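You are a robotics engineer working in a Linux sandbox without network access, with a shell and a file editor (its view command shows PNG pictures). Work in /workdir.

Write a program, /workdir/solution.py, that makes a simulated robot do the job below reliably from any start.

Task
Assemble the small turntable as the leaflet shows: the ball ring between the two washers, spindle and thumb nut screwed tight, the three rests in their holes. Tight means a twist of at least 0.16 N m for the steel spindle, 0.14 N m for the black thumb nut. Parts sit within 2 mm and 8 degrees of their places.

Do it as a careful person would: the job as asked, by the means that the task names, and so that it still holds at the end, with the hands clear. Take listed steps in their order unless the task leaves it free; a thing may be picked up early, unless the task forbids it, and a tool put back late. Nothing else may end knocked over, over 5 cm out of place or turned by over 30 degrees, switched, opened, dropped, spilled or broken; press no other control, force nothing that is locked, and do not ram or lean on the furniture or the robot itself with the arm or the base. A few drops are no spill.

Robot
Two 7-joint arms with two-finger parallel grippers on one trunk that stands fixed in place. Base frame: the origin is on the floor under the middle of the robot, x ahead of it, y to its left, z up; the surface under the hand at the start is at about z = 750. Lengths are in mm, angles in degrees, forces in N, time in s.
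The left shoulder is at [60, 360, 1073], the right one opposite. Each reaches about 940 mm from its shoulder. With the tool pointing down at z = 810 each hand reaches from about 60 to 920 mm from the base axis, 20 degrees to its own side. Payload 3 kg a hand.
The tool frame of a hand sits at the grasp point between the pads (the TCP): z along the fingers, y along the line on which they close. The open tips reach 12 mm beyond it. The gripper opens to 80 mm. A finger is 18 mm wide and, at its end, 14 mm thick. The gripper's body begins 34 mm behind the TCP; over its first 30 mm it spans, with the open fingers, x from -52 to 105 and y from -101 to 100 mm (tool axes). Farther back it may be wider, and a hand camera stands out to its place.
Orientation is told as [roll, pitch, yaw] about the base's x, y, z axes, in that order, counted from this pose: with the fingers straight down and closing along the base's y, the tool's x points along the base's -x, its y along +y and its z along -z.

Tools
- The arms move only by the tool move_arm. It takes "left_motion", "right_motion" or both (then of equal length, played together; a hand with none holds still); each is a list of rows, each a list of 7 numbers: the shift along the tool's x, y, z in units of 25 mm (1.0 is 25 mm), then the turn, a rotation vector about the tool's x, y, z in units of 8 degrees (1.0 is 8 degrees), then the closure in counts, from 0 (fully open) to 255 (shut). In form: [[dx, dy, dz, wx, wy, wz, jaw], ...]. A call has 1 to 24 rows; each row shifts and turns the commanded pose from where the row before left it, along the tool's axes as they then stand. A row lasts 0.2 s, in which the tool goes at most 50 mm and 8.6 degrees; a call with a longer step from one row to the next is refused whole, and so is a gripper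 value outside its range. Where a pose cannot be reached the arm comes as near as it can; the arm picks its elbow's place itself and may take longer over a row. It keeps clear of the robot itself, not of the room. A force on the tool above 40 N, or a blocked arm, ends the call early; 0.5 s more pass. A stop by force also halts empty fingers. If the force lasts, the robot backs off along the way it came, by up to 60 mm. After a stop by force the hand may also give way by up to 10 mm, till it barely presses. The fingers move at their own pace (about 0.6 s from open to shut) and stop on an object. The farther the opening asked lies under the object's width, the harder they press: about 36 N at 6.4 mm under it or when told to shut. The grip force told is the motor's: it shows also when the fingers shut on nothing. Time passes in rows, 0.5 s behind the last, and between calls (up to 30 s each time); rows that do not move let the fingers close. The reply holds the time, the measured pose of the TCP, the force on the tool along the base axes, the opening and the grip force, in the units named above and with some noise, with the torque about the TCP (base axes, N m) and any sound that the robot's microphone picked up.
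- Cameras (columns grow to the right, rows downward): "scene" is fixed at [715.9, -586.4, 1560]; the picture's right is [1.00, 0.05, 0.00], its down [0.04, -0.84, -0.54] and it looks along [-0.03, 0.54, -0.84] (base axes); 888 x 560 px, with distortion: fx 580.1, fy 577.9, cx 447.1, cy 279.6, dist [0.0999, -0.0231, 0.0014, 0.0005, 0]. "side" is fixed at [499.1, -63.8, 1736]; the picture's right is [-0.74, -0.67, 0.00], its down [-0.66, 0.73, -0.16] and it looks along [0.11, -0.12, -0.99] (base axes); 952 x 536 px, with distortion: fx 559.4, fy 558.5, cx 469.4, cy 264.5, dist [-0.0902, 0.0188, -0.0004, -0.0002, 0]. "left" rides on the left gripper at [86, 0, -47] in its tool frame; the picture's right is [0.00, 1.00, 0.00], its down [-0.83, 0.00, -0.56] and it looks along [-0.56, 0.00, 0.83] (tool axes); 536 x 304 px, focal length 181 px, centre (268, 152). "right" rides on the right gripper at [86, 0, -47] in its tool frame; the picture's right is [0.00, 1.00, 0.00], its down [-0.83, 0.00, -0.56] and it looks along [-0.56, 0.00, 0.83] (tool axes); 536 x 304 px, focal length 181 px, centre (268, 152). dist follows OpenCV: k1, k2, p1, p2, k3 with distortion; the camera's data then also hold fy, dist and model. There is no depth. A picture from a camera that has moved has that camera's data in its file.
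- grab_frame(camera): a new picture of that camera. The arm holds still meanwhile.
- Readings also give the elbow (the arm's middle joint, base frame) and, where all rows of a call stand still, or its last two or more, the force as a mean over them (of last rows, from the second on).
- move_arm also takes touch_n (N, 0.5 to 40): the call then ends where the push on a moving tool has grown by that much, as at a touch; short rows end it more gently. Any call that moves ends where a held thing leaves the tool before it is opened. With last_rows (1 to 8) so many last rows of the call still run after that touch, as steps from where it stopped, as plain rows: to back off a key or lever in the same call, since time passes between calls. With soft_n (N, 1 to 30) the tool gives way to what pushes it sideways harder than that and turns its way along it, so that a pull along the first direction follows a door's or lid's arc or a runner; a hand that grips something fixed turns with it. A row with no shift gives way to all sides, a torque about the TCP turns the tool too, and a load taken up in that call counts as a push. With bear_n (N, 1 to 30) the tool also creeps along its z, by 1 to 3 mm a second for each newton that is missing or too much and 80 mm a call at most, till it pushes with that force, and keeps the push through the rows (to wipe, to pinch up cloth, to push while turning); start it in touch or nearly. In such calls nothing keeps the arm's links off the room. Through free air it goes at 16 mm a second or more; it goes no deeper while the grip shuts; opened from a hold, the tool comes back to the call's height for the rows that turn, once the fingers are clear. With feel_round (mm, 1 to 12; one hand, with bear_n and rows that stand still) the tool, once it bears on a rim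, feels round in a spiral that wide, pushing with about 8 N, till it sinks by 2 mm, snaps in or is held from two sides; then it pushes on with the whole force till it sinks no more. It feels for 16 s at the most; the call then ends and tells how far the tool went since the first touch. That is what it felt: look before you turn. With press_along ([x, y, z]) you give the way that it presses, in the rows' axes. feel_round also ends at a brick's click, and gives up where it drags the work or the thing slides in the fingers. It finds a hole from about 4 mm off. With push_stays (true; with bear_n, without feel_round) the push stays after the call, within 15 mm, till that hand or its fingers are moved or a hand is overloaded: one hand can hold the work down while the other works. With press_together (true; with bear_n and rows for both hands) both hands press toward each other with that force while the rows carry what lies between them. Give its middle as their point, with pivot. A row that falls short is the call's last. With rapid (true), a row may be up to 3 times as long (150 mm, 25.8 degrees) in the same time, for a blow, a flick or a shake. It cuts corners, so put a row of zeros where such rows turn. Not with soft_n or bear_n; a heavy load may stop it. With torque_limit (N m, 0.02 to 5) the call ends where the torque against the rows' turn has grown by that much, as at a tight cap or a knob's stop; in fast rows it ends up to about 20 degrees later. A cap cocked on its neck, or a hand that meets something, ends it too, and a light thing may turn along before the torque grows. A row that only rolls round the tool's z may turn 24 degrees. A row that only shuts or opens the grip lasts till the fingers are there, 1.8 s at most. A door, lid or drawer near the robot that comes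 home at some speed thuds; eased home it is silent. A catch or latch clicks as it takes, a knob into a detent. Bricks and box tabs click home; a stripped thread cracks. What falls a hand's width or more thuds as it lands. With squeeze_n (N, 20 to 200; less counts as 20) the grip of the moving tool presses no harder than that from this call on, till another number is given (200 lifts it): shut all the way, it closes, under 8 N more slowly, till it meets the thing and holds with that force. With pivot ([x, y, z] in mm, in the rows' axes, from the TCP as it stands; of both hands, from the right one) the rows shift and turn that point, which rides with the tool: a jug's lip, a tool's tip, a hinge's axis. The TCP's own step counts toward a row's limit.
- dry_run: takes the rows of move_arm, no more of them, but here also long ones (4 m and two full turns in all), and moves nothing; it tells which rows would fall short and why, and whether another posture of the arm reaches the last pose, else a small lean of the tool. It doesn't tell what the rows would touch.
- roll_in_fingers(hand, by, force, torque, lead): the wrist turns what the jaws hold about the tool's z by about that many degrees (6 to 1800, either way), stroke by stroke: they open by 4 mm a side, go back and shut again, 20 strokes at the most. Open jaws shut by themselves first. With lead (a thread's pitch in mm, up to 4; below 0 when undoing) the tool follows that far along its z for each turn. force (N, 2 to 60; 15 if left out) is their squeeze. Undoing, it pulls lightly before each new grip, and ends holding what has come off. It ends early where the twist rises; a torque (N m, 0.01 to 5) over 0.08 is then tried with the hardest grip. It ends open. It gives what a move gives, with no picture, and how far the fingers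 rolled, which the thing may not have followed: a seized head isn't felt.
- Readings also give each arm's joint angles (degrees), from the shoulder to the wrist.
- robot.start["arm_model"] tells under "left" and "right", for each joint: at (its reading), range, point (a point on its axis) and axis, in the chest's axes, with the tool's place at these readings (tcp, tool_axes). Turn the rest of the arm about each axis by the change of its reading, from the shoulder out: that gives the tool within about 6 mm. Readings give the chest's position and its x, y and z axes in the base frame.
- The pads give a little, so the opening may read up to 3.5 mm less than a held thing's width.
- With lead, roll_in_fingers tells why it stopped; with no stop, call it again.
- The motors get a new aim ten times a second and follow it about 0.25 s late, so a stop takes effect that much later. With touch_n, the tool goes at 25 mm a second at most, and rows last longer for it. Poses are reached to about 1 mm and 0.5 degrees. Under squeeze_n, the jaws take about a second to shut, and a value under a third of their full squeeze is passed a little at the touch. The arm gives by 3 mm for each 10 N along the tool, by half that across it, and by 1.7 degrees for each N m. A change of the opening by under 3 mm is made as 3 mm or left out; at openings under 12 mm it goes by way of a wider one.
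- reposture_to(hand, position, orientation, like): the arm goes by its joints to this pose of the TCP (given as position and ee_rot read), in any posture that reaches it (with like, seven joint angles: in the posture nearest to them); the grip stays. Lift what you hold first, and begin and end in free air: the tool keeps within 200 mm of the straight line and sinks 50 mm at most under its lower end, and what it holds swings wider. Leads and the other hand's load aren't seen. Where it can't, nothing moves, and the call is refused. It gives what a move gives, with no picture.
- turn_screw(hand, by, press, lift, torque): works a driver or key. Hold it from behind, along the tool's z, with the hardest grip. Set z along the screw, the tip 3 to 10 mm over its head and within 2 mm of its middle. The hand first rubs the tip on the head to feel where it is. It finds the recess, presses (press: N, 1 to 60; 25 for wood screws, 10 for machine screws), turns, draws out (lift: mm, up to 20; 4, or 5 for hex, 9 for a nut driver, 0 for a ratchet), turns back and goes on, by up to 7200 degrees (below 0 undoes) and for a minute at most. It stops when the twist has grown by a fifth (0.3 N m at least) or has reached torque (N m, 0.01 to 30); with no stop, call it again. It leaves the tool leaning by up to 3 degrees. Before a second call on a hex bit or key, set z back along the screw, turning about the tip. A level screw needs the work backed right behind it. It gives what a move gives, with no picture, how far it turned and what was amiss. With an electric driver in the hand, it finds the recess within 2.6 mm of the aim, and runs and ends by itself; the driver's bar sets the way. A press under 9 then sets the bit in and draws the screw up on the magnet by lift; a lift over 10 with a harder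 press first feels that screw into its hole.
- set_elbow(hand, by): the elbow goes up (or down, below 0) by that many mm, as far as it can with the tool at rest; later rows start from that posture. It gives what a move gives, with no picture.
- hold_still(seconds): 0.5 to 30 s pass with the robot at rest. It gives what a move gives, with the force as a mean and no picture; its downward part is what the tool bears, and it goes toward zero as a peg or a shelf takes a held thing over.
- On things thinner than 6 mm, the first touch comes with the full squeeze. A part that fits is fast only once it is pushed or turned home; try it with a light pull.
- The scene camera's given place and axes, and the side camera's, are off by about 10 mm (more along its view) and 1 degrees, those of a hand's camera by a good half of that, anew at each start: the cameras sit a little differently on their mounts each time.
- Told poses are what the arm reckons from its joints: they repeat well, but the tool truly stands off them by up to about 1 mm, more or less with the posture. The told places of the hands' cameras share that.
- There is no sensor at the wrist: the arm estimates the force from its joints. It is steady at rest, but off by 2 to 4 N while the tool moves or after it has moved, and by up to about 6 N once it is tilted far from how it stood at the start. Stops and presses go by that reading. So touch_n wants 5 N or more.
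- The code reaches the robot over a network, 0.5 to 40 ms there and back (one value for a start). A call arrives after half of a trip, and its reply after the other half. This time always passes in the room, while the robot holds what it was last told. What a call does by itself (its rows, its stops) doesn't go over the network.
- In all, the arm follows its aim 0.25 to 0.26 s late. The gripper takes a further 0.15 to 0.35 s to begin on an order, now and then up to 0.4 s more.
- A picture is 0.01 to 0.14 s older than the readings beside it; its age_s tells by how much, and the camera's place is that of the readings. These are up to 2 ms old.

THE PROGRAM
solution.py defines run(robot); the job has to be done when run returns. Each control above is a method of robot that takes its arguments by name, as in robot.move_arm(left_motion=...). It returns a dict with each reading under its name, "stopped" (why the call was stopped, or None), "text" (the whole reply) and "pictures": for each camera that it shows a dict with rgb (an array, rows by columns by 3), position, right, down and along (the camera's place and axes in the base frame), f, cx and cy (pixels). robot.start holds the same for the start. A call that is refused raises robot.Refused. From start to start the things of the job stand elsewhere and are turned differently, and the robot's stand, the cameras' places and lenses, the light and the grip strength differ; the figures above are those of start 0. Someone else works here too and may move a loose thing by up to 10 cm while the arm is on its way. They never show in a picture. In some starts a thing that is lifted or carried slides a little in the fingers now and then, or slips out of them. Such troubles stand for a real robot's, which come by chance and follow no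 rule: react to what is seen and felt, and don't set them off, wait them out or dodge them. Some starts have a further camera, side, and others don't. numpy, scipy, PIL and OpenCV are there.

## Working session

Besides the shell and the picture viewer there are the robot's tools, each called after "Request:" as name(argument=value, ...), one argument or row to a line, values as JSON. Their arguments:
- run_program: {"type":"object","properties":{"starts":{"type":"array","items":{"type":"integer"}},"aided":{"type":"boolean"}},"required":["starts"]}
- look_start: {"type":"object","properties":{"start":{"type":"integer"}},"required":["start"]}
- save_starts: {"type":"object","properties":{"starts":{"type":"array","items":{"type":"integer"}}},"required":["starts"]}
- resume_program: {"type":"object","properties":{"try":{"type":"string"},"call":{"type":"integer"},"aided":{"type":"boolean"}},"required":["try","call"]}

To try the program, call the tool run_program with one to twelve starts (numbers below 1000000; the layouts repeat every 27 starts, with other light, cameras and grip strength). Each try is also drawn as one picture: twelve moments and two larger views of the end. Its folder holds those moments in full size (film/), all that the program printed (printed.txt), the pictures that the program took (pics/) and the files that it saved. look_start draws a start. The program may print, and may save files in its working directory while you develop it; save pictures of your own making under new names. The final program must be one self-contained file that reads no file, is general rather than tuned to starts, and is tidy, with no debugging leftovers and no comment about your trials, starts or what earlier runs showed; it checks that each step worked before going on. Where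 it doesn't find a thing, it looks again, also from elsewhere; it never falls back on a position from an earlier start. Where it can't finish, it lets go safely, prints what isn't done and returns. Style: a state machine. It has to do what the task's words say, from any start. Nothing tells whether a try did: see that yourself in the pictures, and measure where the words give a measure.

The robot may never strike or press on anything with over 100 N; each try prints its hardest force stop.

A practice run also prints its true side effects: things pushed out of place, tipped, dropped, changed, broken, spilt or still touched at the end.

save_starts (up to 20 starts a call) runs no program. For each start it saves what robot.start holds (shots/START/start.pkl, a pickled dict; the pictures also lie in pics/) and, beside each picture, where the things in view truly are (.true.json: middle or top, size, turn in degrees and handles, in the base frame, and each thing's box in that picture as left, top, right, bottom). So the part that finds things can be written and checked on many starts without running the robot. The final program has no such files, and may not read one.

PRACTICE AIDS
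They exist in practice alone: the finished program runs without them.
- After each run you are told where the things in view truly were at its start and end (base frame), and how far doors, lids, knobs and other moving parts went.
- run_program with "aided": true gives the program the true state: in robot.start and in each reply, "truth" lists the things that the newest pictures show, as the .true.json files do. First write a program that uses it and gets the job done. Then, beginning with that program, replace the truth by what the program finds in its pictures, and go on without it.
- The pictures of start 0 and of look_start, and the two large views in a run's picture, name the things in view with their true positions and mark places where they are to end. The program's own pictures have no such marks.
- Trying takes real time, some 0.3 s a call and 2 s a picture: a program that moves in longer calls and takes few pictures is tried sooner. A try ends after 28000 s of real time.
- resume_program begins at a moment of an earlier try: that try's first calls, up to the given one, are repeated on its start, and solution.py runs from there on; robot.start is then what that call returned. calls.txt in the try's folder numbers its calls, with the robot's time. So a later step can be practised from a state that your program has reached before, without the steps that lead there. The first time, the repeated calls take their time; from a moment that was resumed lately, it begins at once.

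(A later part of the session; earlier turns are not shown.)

```bash
cd /workdir && cat src/a_head.py src/b_shapes.py src/c_vision.py
```

```text
"""Assemble the small turntable: spindle, washer, ball ring, washer, head, thumb nut, rests.

Every part is a body of revolution, so it is found by matching its circles to the edges in a
picture. Lengths are in mm, angles in degrees, and places in the robot's base frame.
"""
import re
from collections import Counter, namedtuple
from contextlib import suppress
from copy import copy
from dataclasses import dataclass, field
from enum import Enum, auto
from itertools import combinations, combinations_with_replacement, product

import cv2
import numpy as np
from scipy.ndimage import maximum_filter
from scipy.spatial.transform import Rotation

UP = np.array([0.0, 0.0, 1.0])
TABLE_Z = 750.0
STEEP = 45.0


def turn(vector):
    """Rotation matrix of a rotation vector in degrees."""
    return Rotation.from_rotvec(vector, degrees=True).as_matrix()


def heading(degrees):
    return np.array([np.cos(np.radians(degrees)), np.sin(np.radians(degrees)), 0.0])


def bearing(vector):
    return float(np.degrees(np.arctan2(vector[1], vector[0])))


def unit(vectors):
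    return vectors / (np.linalg.norm(vectors, axis=-1, keepdims=True) + 1e-9)


def apart(a, b):
    """Horizontal distance of two places."""
    return float(np.hypot(a[0] - b[0], a[1] - b[1]))


def at_height(place, z):
    return np.array([place[0], place[1], z])


# --------------------------------------------------------------------------- the parts' shapes

# A cue tells how the inside of an edge differs from its outside, as weights on the
# logarithmic brightness, blueness and redness, on a contrast of any kind, and on a dark line.
Cue = namedtuple("Cue", "bright blue red any line", defaults=(0,) * 5)
BLUE, GREY, BRASS = Cue(blue=1.1), Cue(blue=3.0), Cue(blue=-2.5)
DARK, RED, ANY, LINE = Cue(bright=-1.6), Cue(red=2.2), Cue(any=1), Cue(line=1)

Circle = namedtuple("Circle", "radius z cue arc", defaults=("all",))
Wall = namedtuple("Wall", "radius bottom top cue")
Solid = namedtuple("Solid", "bore radius bottom top")


@dataclass(frozen=True)
class Shape:
    """Visible circles, visible cylinder walls and solid rings, about the z axis."""

    circles: tuple
    solids: tuple
    walls: tuple = ()

    def __add__(self, other):
        return Shape(self.circles + other.circles, self.solids + other.solids,
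                     self.walls + other.walls)

    def raised(self, by):
        def lift(item):
            return item._replace(bottom=item.bottom + by, top=item.top + by)
        return Shape(tuple(c._replace(z=c.z + by) for c in self.circles),
                     tuple(map(lift, self.solids)), tuple(map(lift, self.walls)))

    def on_any_ground(self, weight=1.0):
        """The same shape, with any contrast counting where its cues count on wood."""
        def plain(item):
            if item.cue in (LINE, RED, ANY):
                return item
            return item._replace(cue=item.cue._replace(any=weight))
        return Shape(tuple(map(plain, self.circles)), self.solids, tuple(map(plain, self.walls)))

    def hidden(self):
        """The shape as a mere obstacle to sight."""
        return Shape((), self.solids)

    @property
    def height(self):
        return max(solid.top for solid in self.solids)

    @property
    def radius(self):
        return max(solid.radius for solid in self.solids)


FOOT = Shape(
    (Circle(62, 12.5, BLUE, "far"), Circle(61.8, 0.5, BLUE, "near"), Circle(5.2, 33.3, DARK)),
    (Solid(0, 62, 0, 12.5), Solid(5.2, 24, 0, 34)))
SPINDLE = Shape(
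    (Circle(20.3, 20.6, GREY, "far"), Circle(20.6, 20, GREY, "near"),
     Circle(10, 56.9, ANY), Circle(9.7, 20.5, ANY, "near")),
    (Solid(0, 4.5, 0, 9), Solid(0, 20.7, 9, 21), Solid(0, 10, 21, 57.5), Solid(0, 4, 57, 68)),
    (Wall(10, 23, 55, ANY),))
WASHER = Shape(
    (Circle(19.6, 3.8, GREY, "far"), Circle(19.7, 3.2, GREY, "near"), Circle(10.3, 3.5, DARK)),
    (Solid(10.3, 20, 0, 4),))
RING = Shape(
    (Circle(20, 4.6, BRASS, "far"), Circle(20, 1.2, BRASS, "near"), Circle(10.3, 4.8, DARK)),
    (Solid(10.3, 20, 1, 5), Solid(13, 17, 0, 6)))
HEAD = Shape(
    (Circle(74.8, 8.8, GREY, "far"), Circle(69, 9.3, LINE), Circle(60, 9.3, LINE),
     Circle(40, 9.3, LINE), Circle(30, 9.3, LINE), Circle(10.2, 23, DARK)),
    (Solid(10.2, 75, 0, 9), Solid(10.2, 21, 0, 23)))
NUT = Shape(
    (Circle(13.6, 10.7, DARK, "far"), Circle(13.6, 0.7, DARK, "near"), Circle(4.2, 11, DARK)),
    (Solid(4.2, 14, 0, 11),), (Wall(13.7, 2, 9, DARK),))
REST = Shape(
    (Circle(7.8, 8.8, RED, "near"), Circle(8, 33, DARK, "near"), Circle(7.3, 36.6, DARK, "far")),
    (Solid(0, 3.8, 0, 9), Solid(0, 8, 9, 36.5), Solid(0, 5, 36, 40)), (Wall(8, 11, 31, RED),))
HEAD_FROM_AFAR = Shape(
    (Circle(74.8, 8.8, GREY, "far"), Circle(74.8, 6, GREY, "near"), Circle(10.2, 23, DARK)),
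    HEAD.solids)
HOLE = Shape((Circle(4.3, 9, ANY),), (Solid(4.3, 9, 0, 9),))

SHAPES = {"foot": FOOT, "spindle": SPINDLE, "washer": WASHER, "ring": RING, "head": HEAD,
          "nut": NUT, "rest": REST}

# In the air, the lower edges of a part show as well.
IN_THE_AIR = {kind: (SHAPES[kind] + Shape(circles, ())).on_any_ground() for kind, circles in {
    "spindle": (Circle(20.5, 9.2, ANY, "near"), Circle(3.7, 68, ANY, "far")),
    "washer": (Circle(19.8, 0.2, ANY, "near"), Circle(10.3, 0.2, ANY, "far")),
    "ring": (Circle(10.3, 1, ANY, "far"),), "head": (), "nut": (),
    "rest": (Circle(3.6, 0.4, ANY, "near"),)}.items()}

# A part that has fallen over shows its walls rather than its top.
ON_ITS_SIDE = {
    "spindle": Shape(
        (Circle(4.2, 0.3, ANY), Circle(20.4, 9.3, ANY), Circle(20.4, 20.7, ANY),
         Circle(10, 56.9, ANY), Circle(3.7, 68, ANY)), SPINDLE.solids,
        (Wall(4.5, 1, 8, GREY), Wall(20.7, 10, 20, GREY), Wall(10, 23, 55, GREY),
         Wall(4, 60, 67, GREY))),
    "nut": Shape(
        (Circle(13.6, 0.5, ANY), Circle(13.6, 10.5, ANY)), NUT.solids, NUT.walls),
    "rest": Shape(
        (Circle(3.6, 0.3, ANY), Circle(7.8, 9.2, ANY), Circle(8, 33, ANY), Circle(5, 39, ANY)),
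        REST.solids, (Wall(3.8, 1, 8, RED), Wall(8, 11, 31, RED), Wall(7.6, 34, 37, DARK)))}

# The tilts in which each part can lie on a level surface, or leaning on a low edge.
LEVEL_TILTS = {"spindle": (0, 29, 106.5), "washer": (0,), "ring": (0,), "head": (0,),
               "nut": (0, 90), "rest": (0, 90)}
LEANING_TILTS = {"spindle": (75,), "washer": (28,), "ring": (28,), "head": (12,),
                 "nut": (35,), "rest": (50,)}


def tilt_of(axis):
    return float(np.degrees(np.arccos(np.clip(axis[2], -1, 1))))


def tilted(tilt, toward):
    return turn(tilt * heading(toward + 90)) @ UP


def looks(kind, axis):
    """The shape by which a part is known on any ground when its axis points this way."""
    if tilt_of(axis) > STEEP and kind in ON_ITS_SIDE:
        return ON_ITS_SIDE[kind].on_any_ground(0.6)
    return (HEAD_FROM_AFAR if kind == "head" else SHAPES[kind]).on_any_ground(0.8)


# Where the parts stand on their holder: kind, x, y about its middle, and height over the table.
HOLDER = (("spindle", 36, 78, 7), ("ring", -38, 68, 24),
          ("washer", -38, 0, 24), ("washer", -38, -68, 24),
          ("rest", 36, 10, 7), ("rest", 36, -36, 7), ("rest", 36, -82, 7))
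HOLDER_SIZE = np.array([136.0, 216.0, 16.0])
PEG = Shape((), (Solid(0, 15, 16, 24), Solid(0, 10, 24, 27)))

# The leaflet stands on its long edge and leans back: its width, depth and height.
LEAFLET_SIZE = np.array([420.0, 134.0, 265.0])


# --------------------------------------------------------------------------- seeing

LENS_PLACE = np.array([86.0, 0.0, -47.0])
LENS_AXES = np.array([[0, 1, 0], [-0.8264, 0, -0.5631], [-0.5631, 0, 0.8264]]).T
HERE = np.zeros((1, 3))

Outline = namedtuple("Outline", "points pixels normals cues share")
Marks = namedtuple("Marks", "points pixels normals")
Sighting = namedtuple("Sighting", "place axis quality")


def box_corners(x, y, z):
    return np.array([(a, b, c) for a in x for b in y for c in z], float)


def frame_about(axis):
    """A rotation that takes the vertical to this axis."""
    side = unit(np.cross([0.0, 1.0, 0.0] if abs(axis[1]) < 0.9 else [1.0, 0.0, 0.0], axis))
    return np.column_stack([side, np.cross(axis, side), axis])


def sample(image, pixels, interpolation=cv2.INTER_LINEAR):
    pixels = pixels.astype(np.float32)
    return cv2.remap(image, pixels[..., 0], pixels[..., 1], interpolation,
                     borderMode=cv2.BORDER_REPLICATE)


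class View:
    """One picture, with the means to project places into it."""

    def __init__(self, picture, tool=None, mount=None):
        rgb = np.asarray(picture["rgb"])
        self.focal = np.array([picture["f"], picture.get("fy", picture["f"])], np.float32)
        self.centre = np.array([picture["cx"] - 0.5, picture["cy"] - 0.5], np.float32)
        if picture.get("dist") is not None:
            matrix = np.diag([*self.focal, 1.0])
            matrix[:2, 2] = self.centre
            rgb = cv2.undistort(rgb, matrix, np.asarray(picture["dist"], float))
        self.rgb = cv2.GaussianBlur(rgb.astype(np.float32), (0, 0), 0.6)
        red, green, blue = np.moveaxis(np.log(self.rgb + 12), 2, 0)
        self.tones = np.dstack([np.log(self.rgb.mean(2) + 12), blue - red, red - green])
        self.clear = cv2.erode((rgb.max(2) > 0).astype(np.uint8), np.ones((3, 3), np.uint8))
        self.clear[:3] = self.clear[-3:] = self.clear[:, :3] = self.clear[:, -3:] = 0
        self.told = (np.asarray(picture["position"], float),
                     np.column_stack([picture["right"], picture["down"], picture["along"]]))
        self.tool = tool
        self.mount = mount

    @property
    def error(self):
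        """How far from its true place this view may put a thing on the table."""
        if self.tool is None:
            return 45.0
        return 10.0 if self.mount.any() else 25.0

    def lens(self, mount=None):
        """The camera's place and axes; a hand's camera is corrected by its mount's error."""
        if self.tool is None:
            return self.told
        mount = self.mount if mount is None else mount
        place, axes = self.tool
        return place + axes @ (LENS_PLACE + mount[:3]), axes @ turn(mount[3:]) @ LENS_AXES

    def project(self, points, mount=None):
        place, axes = self.lens(mount)
        return self.flatten((points - place) @ axes)

    def flatten(self, local):
        return local[..., :2] / np.maximum(local[..., 2:], 1.0) * self.focal + self.centre

    def shows(self, pixels):
        return sample(self.clear, np.clip(pixels, -9, 4000), cv2.INTER_NEAREST) > 0

    def cover(self, points):
        """Rule out the part of the picture behind a convex body."""
        hull = cv2.convexHull(np.clip(self.project(points), -4000, 4000).astype(np.int32))
        cv2.fillConvexPoly(self.clear, hull, 0)
        cv2.polylines(self.clear, [hull], True, 0, 3)

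    def cover_fingers(self, opening):
        place, axes = self.tool
        for side in (-1, 1):
            tip = box_corners((-10, 10), side * (opening / 2 + np.array([0, 15])), (-10, 12))
            root = box_corners((-12, 12), side * (opening / 2 + np.array([2, 28])), (-40, -16))
            self.cover(place + np.vstack([tip, root]) @ axes.T)

    def cover_shape(self, shape, place, axis=UP):
        rim = np.array([heading(angle) for angle in range(0, 360, 15)])
        for solid in shape.solids:
            ends = [rim * (solid.radius + 1) + z * UP for z in (solid.bottom, solid.top)]
            self.cover(place + np.vstack(ends) @ frame_about(axis).T)

    def contrast(self, pixels, normals, cues, gap):
        """How well the picture shows each edge point's cue: 1 at best."""
        inside = sample(self.tones, pixels - gap * normals)
        outside = sample(self.tones, pixels + gap * normals)
        step = inside - outside
        result = np.einsum("...i,...i", step, cues[..., :3])
        free, line = cues[..., 3], cues[..., 4]
        if free.any():
            size = np.minimum(2.5 * np.sqrt(np.einsum("...i,...i", step, step)), 1)
            result = np.where(free, np.maximum(result, free * size), result)
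        if line.any():
            dip = np.minimum(inside[..., 0], outside[..., 0]) - sample(self.tones, pixels)[..., 0]
            result = np.where(line, 9 * dip, result)
        return np.clip(result, -0.5, 1.0)


def outline(shape, view, place, axis=UP, spacing=2.0, most=72):
    """Points on the shape's edges that the shape itself does not hide from this view."""
    frame = frame_about(axis)
    eye = (view.lens()[0] - place) @ frame
    pixel = np.linalg.norm(eye) / view.focal[0]
    pieces = []
    for circle in shape.circles:
        count = int(np.clip(2 * np.pi * circle.radius / (pixel * spacing), 8, most))
        angles = np.arange(count) * 2 * np.pi / count
        out = np.column_stack([np.cos(angles), np.sin(angles), np.zeros(count)])
        points = out * circle.radius + circle.z * UP
        facing = np.sum(unit(eye - points) * out, 1)
        keep = {"all": facing < 2, "far": facing < 0, "near": facing > 0.1}[circle.arc]
        pieces.append(np.hstack([points, np.cross(UP, out), out, [circle.cue] * count])[keep])
    for wall in shape.walls:
        distance = np.hypot(eye[0], eye[1])
        if distance < 2 * wall.radius:
            continue
        length = (wall.top - wall.bottom) * distance / np.linalg.norm(eye)
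        heights = np.linspace(wall.bottom, wall.top, int(np.clip(length / pixel / spacing, 2, 24)))
        for side in (-1, 1):
            out = heading(np.degrees(np.arctan2(eye[1], eye[0])
                                     + side * np.arccos(wall.radius / distance)))
            pieces.append(np.array([[*(out * wall.radius + z * UP), *UP, *out, *wall.cue]
                                    for z in heights]))
    points, along, out, cues = np.hsplit(np.vstack(pieces), (3, 6, 9))
    rays = points[:, None] + unit(eye - points)[:, None] * np.arange(1.5, 90, 1.5)[:, None]
    radius, z = np.hypot(rays[..., 0], rays[..., 1]), rays[..., 2]
    seen = np.ones(len(points), bool)
    for solid in shape.solids:
        bore = solid.bore + 0.8 if solid.bore else -1
        seen &= ~((radius > bore) & (radius < solid.radius - 0.8)
                  & (z > solid.bottom + 0.8) & (z < solid.top - 0.8)).any(1)
    points, along, out = (v[seen] @ frame.T for v in (points, along, out))
    pixels = view.project(place + points)
    normals = unit(view.project(place + points + 0.2 * along) - pixels)[:, ::-1] * [1, -1]
    outward = np.sum((view.project(place + points + 0.2 * out) - pixels) * normals, 1)
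    share = float(view.shows(pixels[None]).mean()) if len(pixels) else 0.0
    return Outline(points, pixels, normals * np.where(outward < 0, -1, 1)[:, None],
                   cues[seen].astype(np.float32), share)


def match(shape, view, place, shifts, axis=UP, step=1.0, most=40, least_share=0.4):
    """The shape's match with the picture at each shift from a place; NaN where out of sight."""
    lens, axes = view.lens()
    depth = (place - lens) @ axes[:, 2]
    edge = outline(shape, view, place, axis, 2.5, most)
    if depth < 30 or not len(edge.points):
        return np.full(len(shifts), np.nan)
    local = ((place + edge.points - lens) @ axes).astype(np.float32)
    pixels = view.flatten(local[None] + (shifts @ axes).astype(np.float32)[:, None])
    gap = np.float32(max(1.4, 0.8 * step * view.focal[0] / depth))
    shown = view.shows(pixels)
    contrasts = view.contrast(pixels, edge.normals.astype(np.float32), edge.cues, gap)
    count = shown.sum(1)
    score = np.sum(contrasts * shown, 1) / np.maximum(count, 0.7 * len(local))
    return np.where(count >= least_share * len(local), score, np.nan)


def square_grid(reach, step):
    line = np.arange(-round(reach / step), round(reach / step) + 1) * float(step)
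    x, y = np.meshgrid(line, line, indexing="ij")
    return np.column_stack([x.ravel(), y.ravel(), np.zeros(x.size)])


def match_map(shape, view, corner, cells, step, axis=UP, tile=25):
    """The match of a shape over a grid of cells that begins at a corner."""
    scores = np.full((cells[0] + tile, cells[1] + tile), np.nan, np.float32)
    shifts = square_grid(tile // 2 * step, step)
    for i in range(0, cells[0], tile):
        for j in range(0, cells[1], tile):
            middle = corner + np.array([i + tile // 2, j + tile // 2, 0]) * step
            if view.shows(view.project(middle + shifts[None, ::12])).any():
                found = match(shape, view, middle, shifts, axis, step, most=24)
                scores[i:i + tile, j:j + tile] = found.reshape(tile, tile)
    return scores[:cells[0], :cells[1]]


def peaks(scores, window, count):
    """The indices of the highest local maxima, the best first."""
    scores = np.nan_to_num(scores, nan=-1.0)
    found = np.argwhere((scores == maximum_filter(scores, window)) & (scores > 0))
    return sorted(map(tuple, found), key=lambda index: -scores[index])[:count]


def mark_edges(shape, view, place, axis, reach):
    """Find each outline point's edge within so many pixels; also tell how many were sought."""
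    edge = outline(shape, view, place, axis)
    if not edge.share:
        return Marks(np.zeros((0, 3)), np.zeros((0, 2)), np.zeros((0, 2))), 0
    shown = view.shows(edge.pixels[None])[0]
    points, pixels, normals, cues = (values[shown] for values in edge[:4])
    offsets = np.arange(-reach - 1.25, reach + 1.26, 0.25)
    track = pixels[:, None] + normals[:, None] * offsets[:, None]
    colours = sample(view.rgb, track, cv2.INTER_CUBIC)
    grey = colours.mean(2)
    slope = np.linalg.norm(colours[:, 6:-2] - colours[:, 2:-6], axis=2)
    dip = grey[:, 8:] + grey[:, :-8] - 2 * grey[:, 4:-4]
    strength = np.where(cues[:, 4:], dip, slope)
    agrees = view.contrast(track[:, 4:-4], normals[:, None], cues[:, None], 1.5) > 0.2
    before, here, after = strength[:, :-2], strength[:, 1:-1], strength[:, 2:]
    offsets = offsets[5:-5]
    merit = here * ((here >= before) & (here > after) & agrees[:, 1:-1])
    merit *= 1 - 0.5 * (offsets / reach) ** 2
    rows, best = np.arange(len(points)), merit.argmax(1)
    before, here, after = before[rows, best], here[rows, best], after[rows, best]
    shift = offsets[best] + 0.125 * (before - after) / np.minimum(before - 2 * here + after, -1e-6)
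    good = merit[rows, best] > 3
    return Marks(points[good], (pixels + normals * shift[:, None])[good], normals[good]), len(rows)


def misses(view, marks, points, mount=None):
    """By how many pixels these points miss their marked edges."""
    return np.sum((view.project(points, mount) - marks.pixels) * marks.normals, 1)


def solve(residuals, start, prior, spread, scale):
    """Robust least squares, with a prior value and spread for each unknown."""
    values = np.array(start, float)
    pull = np.diag(1 / np.asarray(spread, float) ** 2)
    for _ in range(4):
        miss = residuals(values)
        slopes = np.column_stack([(residuals(values + 0.01 * e) - miss) / 0.01
                                  for e in np.eye(len(values))])
        weighted = slopes.T / (1 + (miss / scale) ** 2) ** 2
        gradient = weighted @ miss + pull @ (values - prior)
        values -= np.linalg.solve(weighted @ slopes + pull, gradient)
    return values


def fit(shape, views, place, axis=UP, shift=(20, 20, 0), tilt=0.0, along=np.eye(3)):
    """Refine a shape's pose. shift gives the spread allowed along each of the axes `along`,
    tilt the spread of its turn about their x and y."""
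    spread = np.maximum([*shift, *np.broadcast_to(tilt, 2)], 1e-3)
    values = np.zeros(5)

    def pose(v):
        return place + along @ v[:3], turn(along[:, :2] @ v[3:])

    for reach in (3.0, 2.0, 1.5):
        origin, turned = pose(values)
        marked, sought = zip(*(mark_edges(shape, view, origin, turned @ axis, reach)
                               for view in views))
        if sum(len(marks.points) for marks in marked) < 8:
            return Sighting(origin, turned @ axis, 0.0)

        def residuals(v):
            middle, rotation = pose(v)
            return np.concatenate([misses(view, marks, middle + marks.points @ turned @ rotation.T)
                                   for view, marks in zip(views, marked)])

        values = solve(residuals, values, 0, spread, reach / 2)
    origin, turned = pose(values)
    agreeing = np.sum(abs(residuals(values)) < 0.7)
    return Sighting(origin, turned @ axis, float(agreeing / sum(sought)))


def find(shape, view, near, reach, axis=UP, step=1.0, least_share=0.4):
    """The best sighting of a shape within reach of a place at the same height, and its match."""
    shifts = square_grid(reach, step)
    scores = match(shape, view, near, shifts, axis, step, least_share=least_share)
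    if np.isnan(scores).all():
        return Sighting(near, axis, 0.0), 0.0
    sighting = fit(shape, [view], near + shifts[np.nanargmax(scores)], axis)
    score = match(shape, view, sighting.place, HERE, axis, least_share=least_share)
    return sighting, float(np.nan_to_num(score[0]))


def gauge(shape, view, place):
    """The sighting of an upright shape that stands at a place, or somewhat higher."""
    rises = np.arange(-3, 12, 0.5)[:, None] * UP
    scores = np.nan_to_num(match(shape, view, place, rises, least_share=0))
    return fit(shape, [view], place + rises[scores.argmax()], shift=(1, 1, 5), tilt=5)


def calibrate_roughly(mount, shape, view, near):
    """Set a hand camera's mount error along its view, in place, by how large a shape looks."""
    scores = {}
    for depth in range(-30, 31, 5):
        mount[:3] = depth * LENS_AXES[:, 2]
        scores[depth] = find(shape, view, near, 50, step=2)[1]
    mount[:3] = max(scores, key=scores.get) * LENS_AXES[:, 2]


def calibrate(mount, shape, views, places):
    """Fit a hand camera's mount error, in place, to views of one thing that stood still.

    Returns the thing's place and the worst view's share of edge points that agree."""
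    height = places[0][2]
    values = np.array([*mount, *np.mean(places, 0)[:2]])
    prior = np.array([0.0] * 6 + [*values[6:]])
    for reach, scale in ((3.0, 30.0), (3.0, 3.0), (3.0, 1.5), (2.0, 1.0), (1.5, 0.7)):
        marked = [mark_edges(shape, view, place, UP, reach) for view, place in zip(views, places)]

        def each_view(v):
            return [misses(view, marks, at_height(v[6:], height) + marks.points, v[:6])
                    for view, (marks, _) in zip(views, marked)]

        values = solve(lambda v: np.concatenate(each_view(v)), values, prior,
                       [2.0, 2.0, 4.0] + [0.25] * 3 + [100.0] * 2, scale)
        mount[:] = values[:6]
        places = [at_height(values[6:], height)] * len(views)
    shares = [np.sum(abs(miss) < 0.8) / max(sought, 1)
              for miss, (_, sought) in zip(each_view(values), marked)]
    return places[0], float(min(shares))
```

```bash
cd /workdir && cat src/d_search.py src/e_hand.py
```

```text
# --------------------------------------------------------------------------- searching the table

Area = namedtuple("Area", "corner cells")
CELL = 3.0
WORKSPACE = Area(np.array([150.0, -900.0, 0.0]), (300, 550))


def area_round(place, reach):
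    return Area(at_height(place, 0) - [reach, reach, 0], (int(2 * reach / CELL),) * 2)


def chart(shape, view, area, z, axis=UP):
    """The match of a shape in each cell of an area."""
    return np.nan_to_num(match_map(shape, view, at_height(area.corner, z), area.cells, CELL, axis))


def cell_place(area, index, z):
    return at_height(area.corner + CELL * np.array([*index, 0]), z)


def agree(votes):
    """Rank (view, place, score) votes by their support from all views, the best first.

    Of the votes for one thing, that of the most exact view comes first."""
    ranked = []
    for view, place, score in votes:
        support = {}
        for other, where, weight in votes:
            if apart(place, where) < max(view.error, other.error):
                support[other] = max(support.get(other, 0), weight ** 2)
        if score ** 2 > 0.3 * max(support.values()):
            ranked.append((sum(support.values()) * (1 + 1 / view.error + score / 50), place))
    return sorted(ranked, key=lambda entry: -entry[0])


def search(shape, views, area, z, taken=()):
    """Likely places of an upright shape, away from the (place, radius) spots that are taken."""
    votes = []
    for view in views:
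        scores = chart(shape, view, area, z)
        found = [(view, cell_place(area, index, z), float(scores[index]))
                 for index in peaks(scores, 9, 40)]
        votes += [vote for vote in found
                  if all(apart(vote[1], place) > radius for place, radius in taken)][:6]
    return agree(votes)


def holder_places(middle, yaw):
    return [at_height(middle + turn(yaw * UP) @ [x, y, 0], TABLE_Z + z) for _, x, y, z in HOLDER]


def search_holder(views, area):
    """The holder's middle and turn, from the pattern of the parts on it; None if not seen."""
    votes, yaws = [], {}
    for view in views:
        charts = {kind: np.pad(maximum_filter(chart(SHAPES[kind], view, area, TABLE_Z + z), 3), 40)
                  for kind, z in {(kind, z) for kind, _, _, z in HOLDER}}
        best = (0.0,)
        for yaw in range(0, 360, 3):
            total = 0
            for (kind, *_), place in zip(HOLDER, holder_places(np.zeros(3), yaw)):
                i, j = 40 + np.round(place[:2] / CELL).astype(int)
                total = total + charts[kind][i:i + area.cells[0], j:j + area.cells[1]]
            index = np.unravel_index(total.argmax(), total.shape)
            best = max(best, (float(total[index]) / len(HOLDER), index, yaw))
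        if best[0] > 0.4:
            votes.append((view, cell_place(area, best[1], TABLE_Z), best[0]))
            yaws[tuple(votes[-1][1])] = best[2]
    for _, middle in agree(votes):
        return middle, yaws[tuple(middle)]
    return None


def leaflet_sheet(middle, yaw, across, upward):
    """Points on the leaflet, by their shares of its width from the middle and of its height."""
    local = np.column_stack([across, upward, upward]) * LEAFLET_SIZE
    return middle + local @ turn(yaw * UP).T


def search_leaflet(views, foot):
    """The middle of the leaflet's lower edge and its turn; None if it is not seen."""
    line = np.linspace(0.04, 0.96, 12)
    ones = np.ones_like(line)
    across = np.concatenate([line - 0.5, line - 0.5, -ones / 2, ones / 2])
    upward = np.concatenate([0 * ones, ones, line, line])
    best = (0.35, None)
    for yaw in bearing(foot) - 90 + np.arange(-90, 91, 3):
        shifts = np.array([(u, n, 0) for u in range(-300, 301, 10) for n in range(80, 400, 8)])
        middles = foot + shifts @ turn(yaw * UP).T
        total, count = 0, 0
        for view in views:
            inside, outside = (
                view.project(middles[:, None] + leaflet_sheet(
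                    0, yaw, across * size, 0.5 + (upward - 0.5) * size)) for size in (0.96, 1.04))
            step = sample(view.tones, inside) - sample(view.tones, outside)
            shown = view.shows(inside) & view.shows(outside)
            paler = np.maximum(step[..., 1] * GREY.blue, step[..., 0] * -DARK.bright)
            total, count = total + np.sum(np.clip(paler, -0.5, 1) * shown, 1), count + shown.sum(1)
        scores = total / np.maximum(count, 0.5 * len(views) * len(across))
        if scores.max() > best[0]:
            best = (scores.max(), (middles[scores.argmax()], yaw))
    dev_note("leaflet", best)  # DEV
    return best[1]


# --------------------------------------------------------------------------- hunting a stray part

Guess = namedtuple("Guess", "score middle axis")


def attitudes(kind):
    """Axes in which a part may come to lie."""
    size = max(SHAPES[kind].height, 2 * SHAPES[kind].radius)
    for tilt in LEVEL_TILTS[kind] + LEANING_TILTS[kind]:
        count = 1 + int(size / 2.4 * np.sin(np.radians(tilt)))
        for toward in np.linspace(0, 360, count, endpoint=False):
            yield tilted(tilt, toward)


def lower_end(kind, middle, axis):
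    return middle - SHAPES[kind].height / 2 * axis


def first_guesses(kind, views, area, z):
    """Where single views suggest a part in some attitude, on a surface near this height."""
    for axis in attitudes(kind):
        shape = looks(kind, axis)
        lift = shape.height / 2 * abs(axis[2]) + min(shape.radius, 20) * np.hypot(*axis[:2])
        level = lower_end(kind, (z + lift) * UP, axis)[2]
        for view in views:
            scores = chart(shape, view, area, level, axis)
            for index in peaks(scores, 9, 6):
                middle = cell_place(area, index, level) + shape.height / 2 * axis
                yield Guess(scores[index], middle, axis)


def settle(kind, views, guess, swing, reach, step):
    """The guess, shifted and swung to where it matches best in all views together."""
    line = np.arange(-reach, reach + 0.1, step)
    shifts = box_corners(line, line, line)
    swings = np.arange(-swing, swing + 1, 10)
    found = []
    for vector in box_corners(swings, swings, [0]):
        axis = turn(frame_about(guess.axis) @ vector) @ guess.axis
        shape, place = looks(kind, axis), lower_end(kind, guess.middle, axis)
        scores = np.mean([np.nan_to_num(match(shape, view, place, shifts, axis, step, most=24),
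                                        nan=0.4) for view in views], 0)
        found.append(Guess(scores.max(), guess.middle + shifts[scores.argmax()], axis))
    return max(found, key=lambda entry: entry.score)


def best_apart(guesses, count, taken):
    """The best guesses that differ from each other and lie on none of the places taken."""
    kept = []
    for guess in sorted(guesses, key=lambda entry: -entry.score):
        alike = any(np.linalg.norm(guess.middle - other.middle) < 10
                    and guess.axis @ other.axis > 0.8 for other in kept)
        if len(kept) < count and not alike and all(
                np.linalg.norm(guess.middle - place) > 12 for place in taken):
            kept.append(guess)
    return kept


def exact_pose(kind, views, guess):
    """Fit a guess to the views. The tilts of a part lying level count as the likelier ones."""
    shape = looks(kind, guess.axis)
    free = fit(shape, views, lower_end(kind, guess.middle, guess.axis), guess.axis, (9, 9, 9), 15,
               frame_about(guess.axis))
    oddness, tilt = min((abs(tilt - tilt_of(free.axis)), tilt) for tilt in LEVEL_TILTS[kind])
    axis = tilted(tilt, bearing(free.axis))
    start = settle(kind, views, guess._replace(axis=axis), 0, 4, 1)
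    level = fit(shape, views, lower_end(kind, start.middle, axis), axis, (9, 9, 9))
    level = level._replace(quality=level.quality * start.score)
    free = free._replace(quality=free.quality * guess.score * (0.9 - oddness / 400))
    return level if oddness < 6 or level.quality > free.quality else free


def hunt(kind, views, grounds, taken):
    """The likeliest sighting of a part in any attitude on these (area, height) grounds."""
    guesses = [guess for ground in grounds
               for guess in best_apart(first_guesses(kind, views, *ground), 30, taken)]
    guesses = [settle(kind, views, guess, 0, 15, 3) for guess in guesses]
    guesses = [settle(kind, views, guess, 20, 4.5, 1.5) for guess in best_apart(guesses, 8, taken)]
    found = [exact_pose(kind, views, guess) for guess in best_apart(guesses, 8, taken)]
    dev_note("hunt", [(f.place, tilt_of(f.axis), f.quality) for f in sorted(found, key=lambda e: -e.quality)[:5]])  # DEV
    return max(found, key=lambda sighting: sighting.quality, default=Sighting(HERE[0], UP, 0.0))
# --------------------------------------------------------------------------- moving a hand

# A pose of the tool: its yaw about the vertical, and its lean about the line on which the
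# fingers close. With a lean above zero the fingers point forward, away from the camera.
Pose = namedtuple("Pose", "place yaw lean")

# A part in the fingers: its shape, and its lower end and its axis in the tool's axes.
Held = namedtuple("Held", "shape offset axis")

TOOL_DOWN = np.diag([-1.0, 1.0, -1.0])
FULL_OPENING, TIP = 80.0, 12.0
ROW_SHIFT, ROW_TURN, MOST_ROWS = 25.0, 8.0, 24
PAUSE = [[0] * 6] * 2

# The angles by which a held part may have swung between the pads.
SWINGS = (0, -7, 7, -14, 14, -22, 22, -32, 32)

# Where the wrist lies from the TCP, and the least and the greatest distance from its shoulder.
WRIST_BEHIND, WRIST_ASIDE, WRIST_NEAREST, WRIST_FARTHEST = 207.0, 88.0, 230.0, 706.0


class Blocked(Exception):
    """A move through what should be free air did not arrive."""


class Dropped(Exception):
    """The held part has left the fingers."""


def tool_axes(pose):
    return turn(pose.yaw * UP) @ turn([0, -pose.lean, 0]) @ TOOL_DOWN


def shifted(pose, by):
    return pose._replace(place=pose.place + by)


def raised(pose, by):
    return shifted(pose, by * UP)


def standing_off(pose, by):
    """So much above a pose; a hand that is nearly level also draws back, to see past itself."""
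    return shifted(pose, by * UP + 70 * heading(pose.yaw) * (abs(pose.lean) > STEEP))


def between(start, goal, share):
    return Pose(*(a + share * (b - a) for a, b in zip(start, goal)))


def nearest_angle(angle, to):
    return to + (angle - to + 180) % 360 - 180


class Hand:
    """One arm with its gripper and camera. Both hands share one dict of the newest readings."""

    def __init__(self, robot, side, readings):
        self.robot, self.side, self.readings = robot, side, readings
        self.sense = 1 if side == "right" else -1
        self.shoulder = (np.array(readings["chest position"])
                         + robot.start["arm_model"][side]["point"][0])
        self.mount = np.zeros(6)
        self.jaw = 255 * (1 - min(self.width, FULL_OPENING) / FULL_OPENING)
        self.held = self.aim = None
        self.shunned = []

    @property
    def place(self):
        return np.array(self.readings[f"{self.side}_position"], float)

    @property
    def axes(self):
        angles = self.readings[f"{self.side}_ee_rot"]
        return Rotation.from_euler("xyz", angles, degrees=True).as_matrix() @ TOOL_DOWN

    @property
    def width(self):
        return float(self.readings[f"{self.side}_gripper_width"])

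    @property
    def pose(self):
        """The present pose; the last joint tells how far round the yaw has gone."""
        axes = self.axes
        yaw = bearing(axes[:, 1]) - 90
        last_joint = self.readings[f"{self.side}_joint angles"][6]
        wound = self.azimuth(self.place) - self.sense * last_joint
        lean = np.degrees(np.arctan2(axes[:, 2] @ heading(yaw), -axes[2, 2]))
        return Pose(self.place, nearest_angle(yaw, wound), lean)

    @property
    def held_end(self):
        return self.place + self.axes @ self.held.offset

    def azimuth(self, place):
        return bearing(place - self.shoulder)

    def middle_yaw(self, place):
        return self.azimuth(place) + 45 * self.sense

    def spare_turn(self, pose):
        return 150 - abs(pose.yaw - self.middle_yaw(pose.place))

    def wrist(self, pose):
        along = tool_axes(pose)[:, 2]
        flange = pose.place - WRIST_BEHIND * along - self.shoulder
        return flange - WRIST_ASIDE * unit(flange - (flange @ along) * along)

    def spare_reach(self, pose):
        return WRIST_FARTHEST - float(np.linalg.norm(self.wrist(pose)))

    def spare_room(self, pose):
        return float(np.hypot(*self.wrist(pose)[:2])) - WRIST_NEAREST

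    def rows_through(self, poses):
        place, axes, rows = self.place, self.axes, []
        for pose in poses:
            swing = Rotation.from_matrix(axes.T @ tool_axes(pose)).as_rotvec(degrees=True)
            rows.append([*((pose.place - place) @ axes / ROW_SHIFT), *(swing / ROW_TURN)])
            place, axes = pose.place, tool_axes(pose)
        return rows

    def motion(self, rows):
        return {f"{self.side}_motion": [[*map(float, row), self.jaw] for row in rows]}

    def reaches(self, pose):
        """Whether the arm can come down to a pose; an awkward one is tried in a dry run."""
        if abs(pose.lean) < 25 and min(self.spare_turn(pose), self.spare_room(pose)) >= 0:
            return True
        way = [between(self.pose, standing_off(pose, 70), share) for share in np.arange(1, 9) / 8]
        reply = self.robot.dry_run(**self.motion(self.rows_through(way + [raised(pose, 30), pose])))
        dev_note("dry", pose, reply["text"][:150].replace("\n", " | "))  # DEV
        short_rows = reply.get(f"{self.side} hand would fall short", "").split("(")[0]
        return not any(int(row) >= len(way) for row in re.findall(r"\d+", short_rows))

    def command(self, name, **arguments):
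        reply = getattr(self.robot, name)(**arguments)
        self.readings.update(reply)
        return reply

    def play(self, rows, **options):
        """Run rows of shift and turn; tell whether all of them ran."""
        for first in range(0, len(rows), MOST_ROWS):
            motion = self.motion(rows[first:first + MOST_ROWS])
            stopped = self.command("move_arm", **motion, **options)["stopped"] or ""
            if self.held and (self.width < 4 or "left the tool" in stopped):
                raise Dropped
            if stopped:
                return False
        return True

    def glide(self, goal, stride):
        """Go straight to a pose, easing in and out; tell whether the hand came to rest there."""
        start = self.pose
        stride = min(stride, 30.0) if self.held else stride
        swing = np.hypot(goal.yaw - start.yaw, goal.lean - start.lean)
        count = 1 + int(1.3 * max(np.linalg.norm(goal.place - start.place) / stride, swing / 7.5))
        even = np.arange(1, count + 1) / count
        shares = even - 0.25 * np.sin(2 * np.pi * even) / (2 * np.pi)
        ran = self.play(self.rows_through(between(start, goal, share) for share in shares) + PAUSE)
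        return ran and np.linalg.norm(self.place - goal.place) < 15

    def move(self, goal, stride=45.0):
        """Go to a pose through free air, or else back to where the move began."""
        start = self.pose
        if not self.glide(goal, stride):
            dev_note("short", self.pose, self.readings["text"].split("\n")[-3:])  # DEV
            self.glide(start, stride / 2)
            raise Blocked(f"the {self.side} hand did not get to {np.round(goal.place)}")

    def rise_to(self, z, stride=45.0):
        if z > self.place[2] + 1:
            self.move(raised(self.pose, z - self.place[2]), stride)

    def centre_on(self, place, within):
        """Trim the TCP's place. The joints stick in very short moves, so each try is a detour."""
        detour = np.array([2.0, 2.0, 2.0])
        for count in range(1, 9):
            if apart(self.place, place) <= within:
                break
            back = at_height(place - self.place, 0) / min(count, 3) - detour
            rows = [[*(shift @ self.axes / ROW_SHIFT), 0, 0, 0] for shift in (detour, back)]
            self.play(rows + PAUSE)

    def feel_to(self, goal, force, stride=5.0):
        """Go toward a pose till the tool meets so much force; tell by how much it stays above."""
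        start = self.pose
        count = 1 + int(np.linalg.norm(goal.place - start.place) / stride)
        way = [between(start, goal, share) for share in np.arange(1, count + 1) / count]
        self.play(self.rows_through(way), touch_n=force)
        return float(self.place[2] - goal.place[2])

    def feel_down(self, z, force, stride=5.0, creep=0):
        """Go straight down till the tool meets so much force; tell by how much it stays above z.

        The last `creep` millimetres are gone very slowly."""
        depth = self.place[2] - z - creep
        count = 1 + int(abs(depth) / stride)
        self.play([[*(-step * self.axes[2] / ROW_SHIFT), 0, 0, 0]
                   for step in [depth / count] * count + [1.0] * creep], touch_n=force)
        return float(self.place[2] - z)

    def feel_round(self, reach):
        """Bear down on a rim and feel round for the opening."""
        self.play(PAUSE, bear_n=10, feel_round=reach, press_along=(-self.axes[2]).tolist())

    def set_opening(self, opening):
        self.held = None
        self.jaw = float(255 * (1 - opening / FULL_OPENING))
        self.play(PAUSE[:1])

    def roll(self, by, thread):
        """Turn a threaded part. Tells how far the fingers rolled and the twist that ended it."""
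        self.held = None
        reply = self.command("roll_in_fingers", hand=self.side, by=by, force=15,
                             torque=thread.torque, lead=float(np.sign(by) * thread.pitch))
        dev_roll(self, reply)  # DEV
        stopped = reply["stopped"] or ""
        slipped = re.search(r"about ([\d.]+) N m", stopped)
        twist = float(slipped[1]) if slipped else thread.torque * ("torque asked" in stopped)
        return abs(reply["fingers rolled"]), twist

    def view_of(self, picture):
        view = View(picture, (self.place, self.axes), self.mount)
        view.cover_fingers(self.width)
        return view

    def look(self):
        return self.view_of(self.robot.grab_frame(camera=self.side)["pictures"][self.side])

    def see_held(self, view):
        """Follow the held part where it has slid or swung in the fingers, and mask it.

        A hand that is nearly level sees the part end on, which shows only how far out it is."""
        shape, axes, along = self.held.shape, self.axes, turn(self.pose.yaw * UP)
        end_on, found = abs(self.pose.lean) > STEEP, []
        if end_on:
            slides, spread, swings = np.arange(-6, 6.1, 0.5)[:, None] * along[:, 0], (2, 0, 0), (0,)
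        else:
            slides, spread, swings = np.arange(-22, 3, 0.5)[:, None] * UP, (0, 0, 5), SWINGS
        for swing in swings:
            rotation = axes @ turn([0, swing, 0])
            place, axis = self.place + rotation @ self.held.offset, rotation @ self.held.axis
            scores = np.nan_to_num(match(shape, view, place, slides, axis, least_share=0))
            scores += 0.1 * (np.linalg.norm(slides, axis=1) < 1)
            seen = fit(shape, [view], place + slides[scores.argmax()], axis, spread,
                       (0, 3 if swing else 0), along)
            found.append((scores.max() + seen.quality + 0.4 * (swing == 0), swing, seen))
        _, swing, seen = max(found, key=lambda entry: entry[0])
        dev_note("held", (seen.place - self.held_end) @ along, "swing", swing, seen.quality, [f[0] for f in found])  # DEV
        if seen.quality > 0.4 and (swing or end_on or abs(seen.place - self.held_end)[2] > 1.5):
            self.held = Held(shape, (seen.place - self.place) @ axes, seen.axis @ axes)
        view.cover_shape(shape, self.held_end, axes @ self.held.axis)
```

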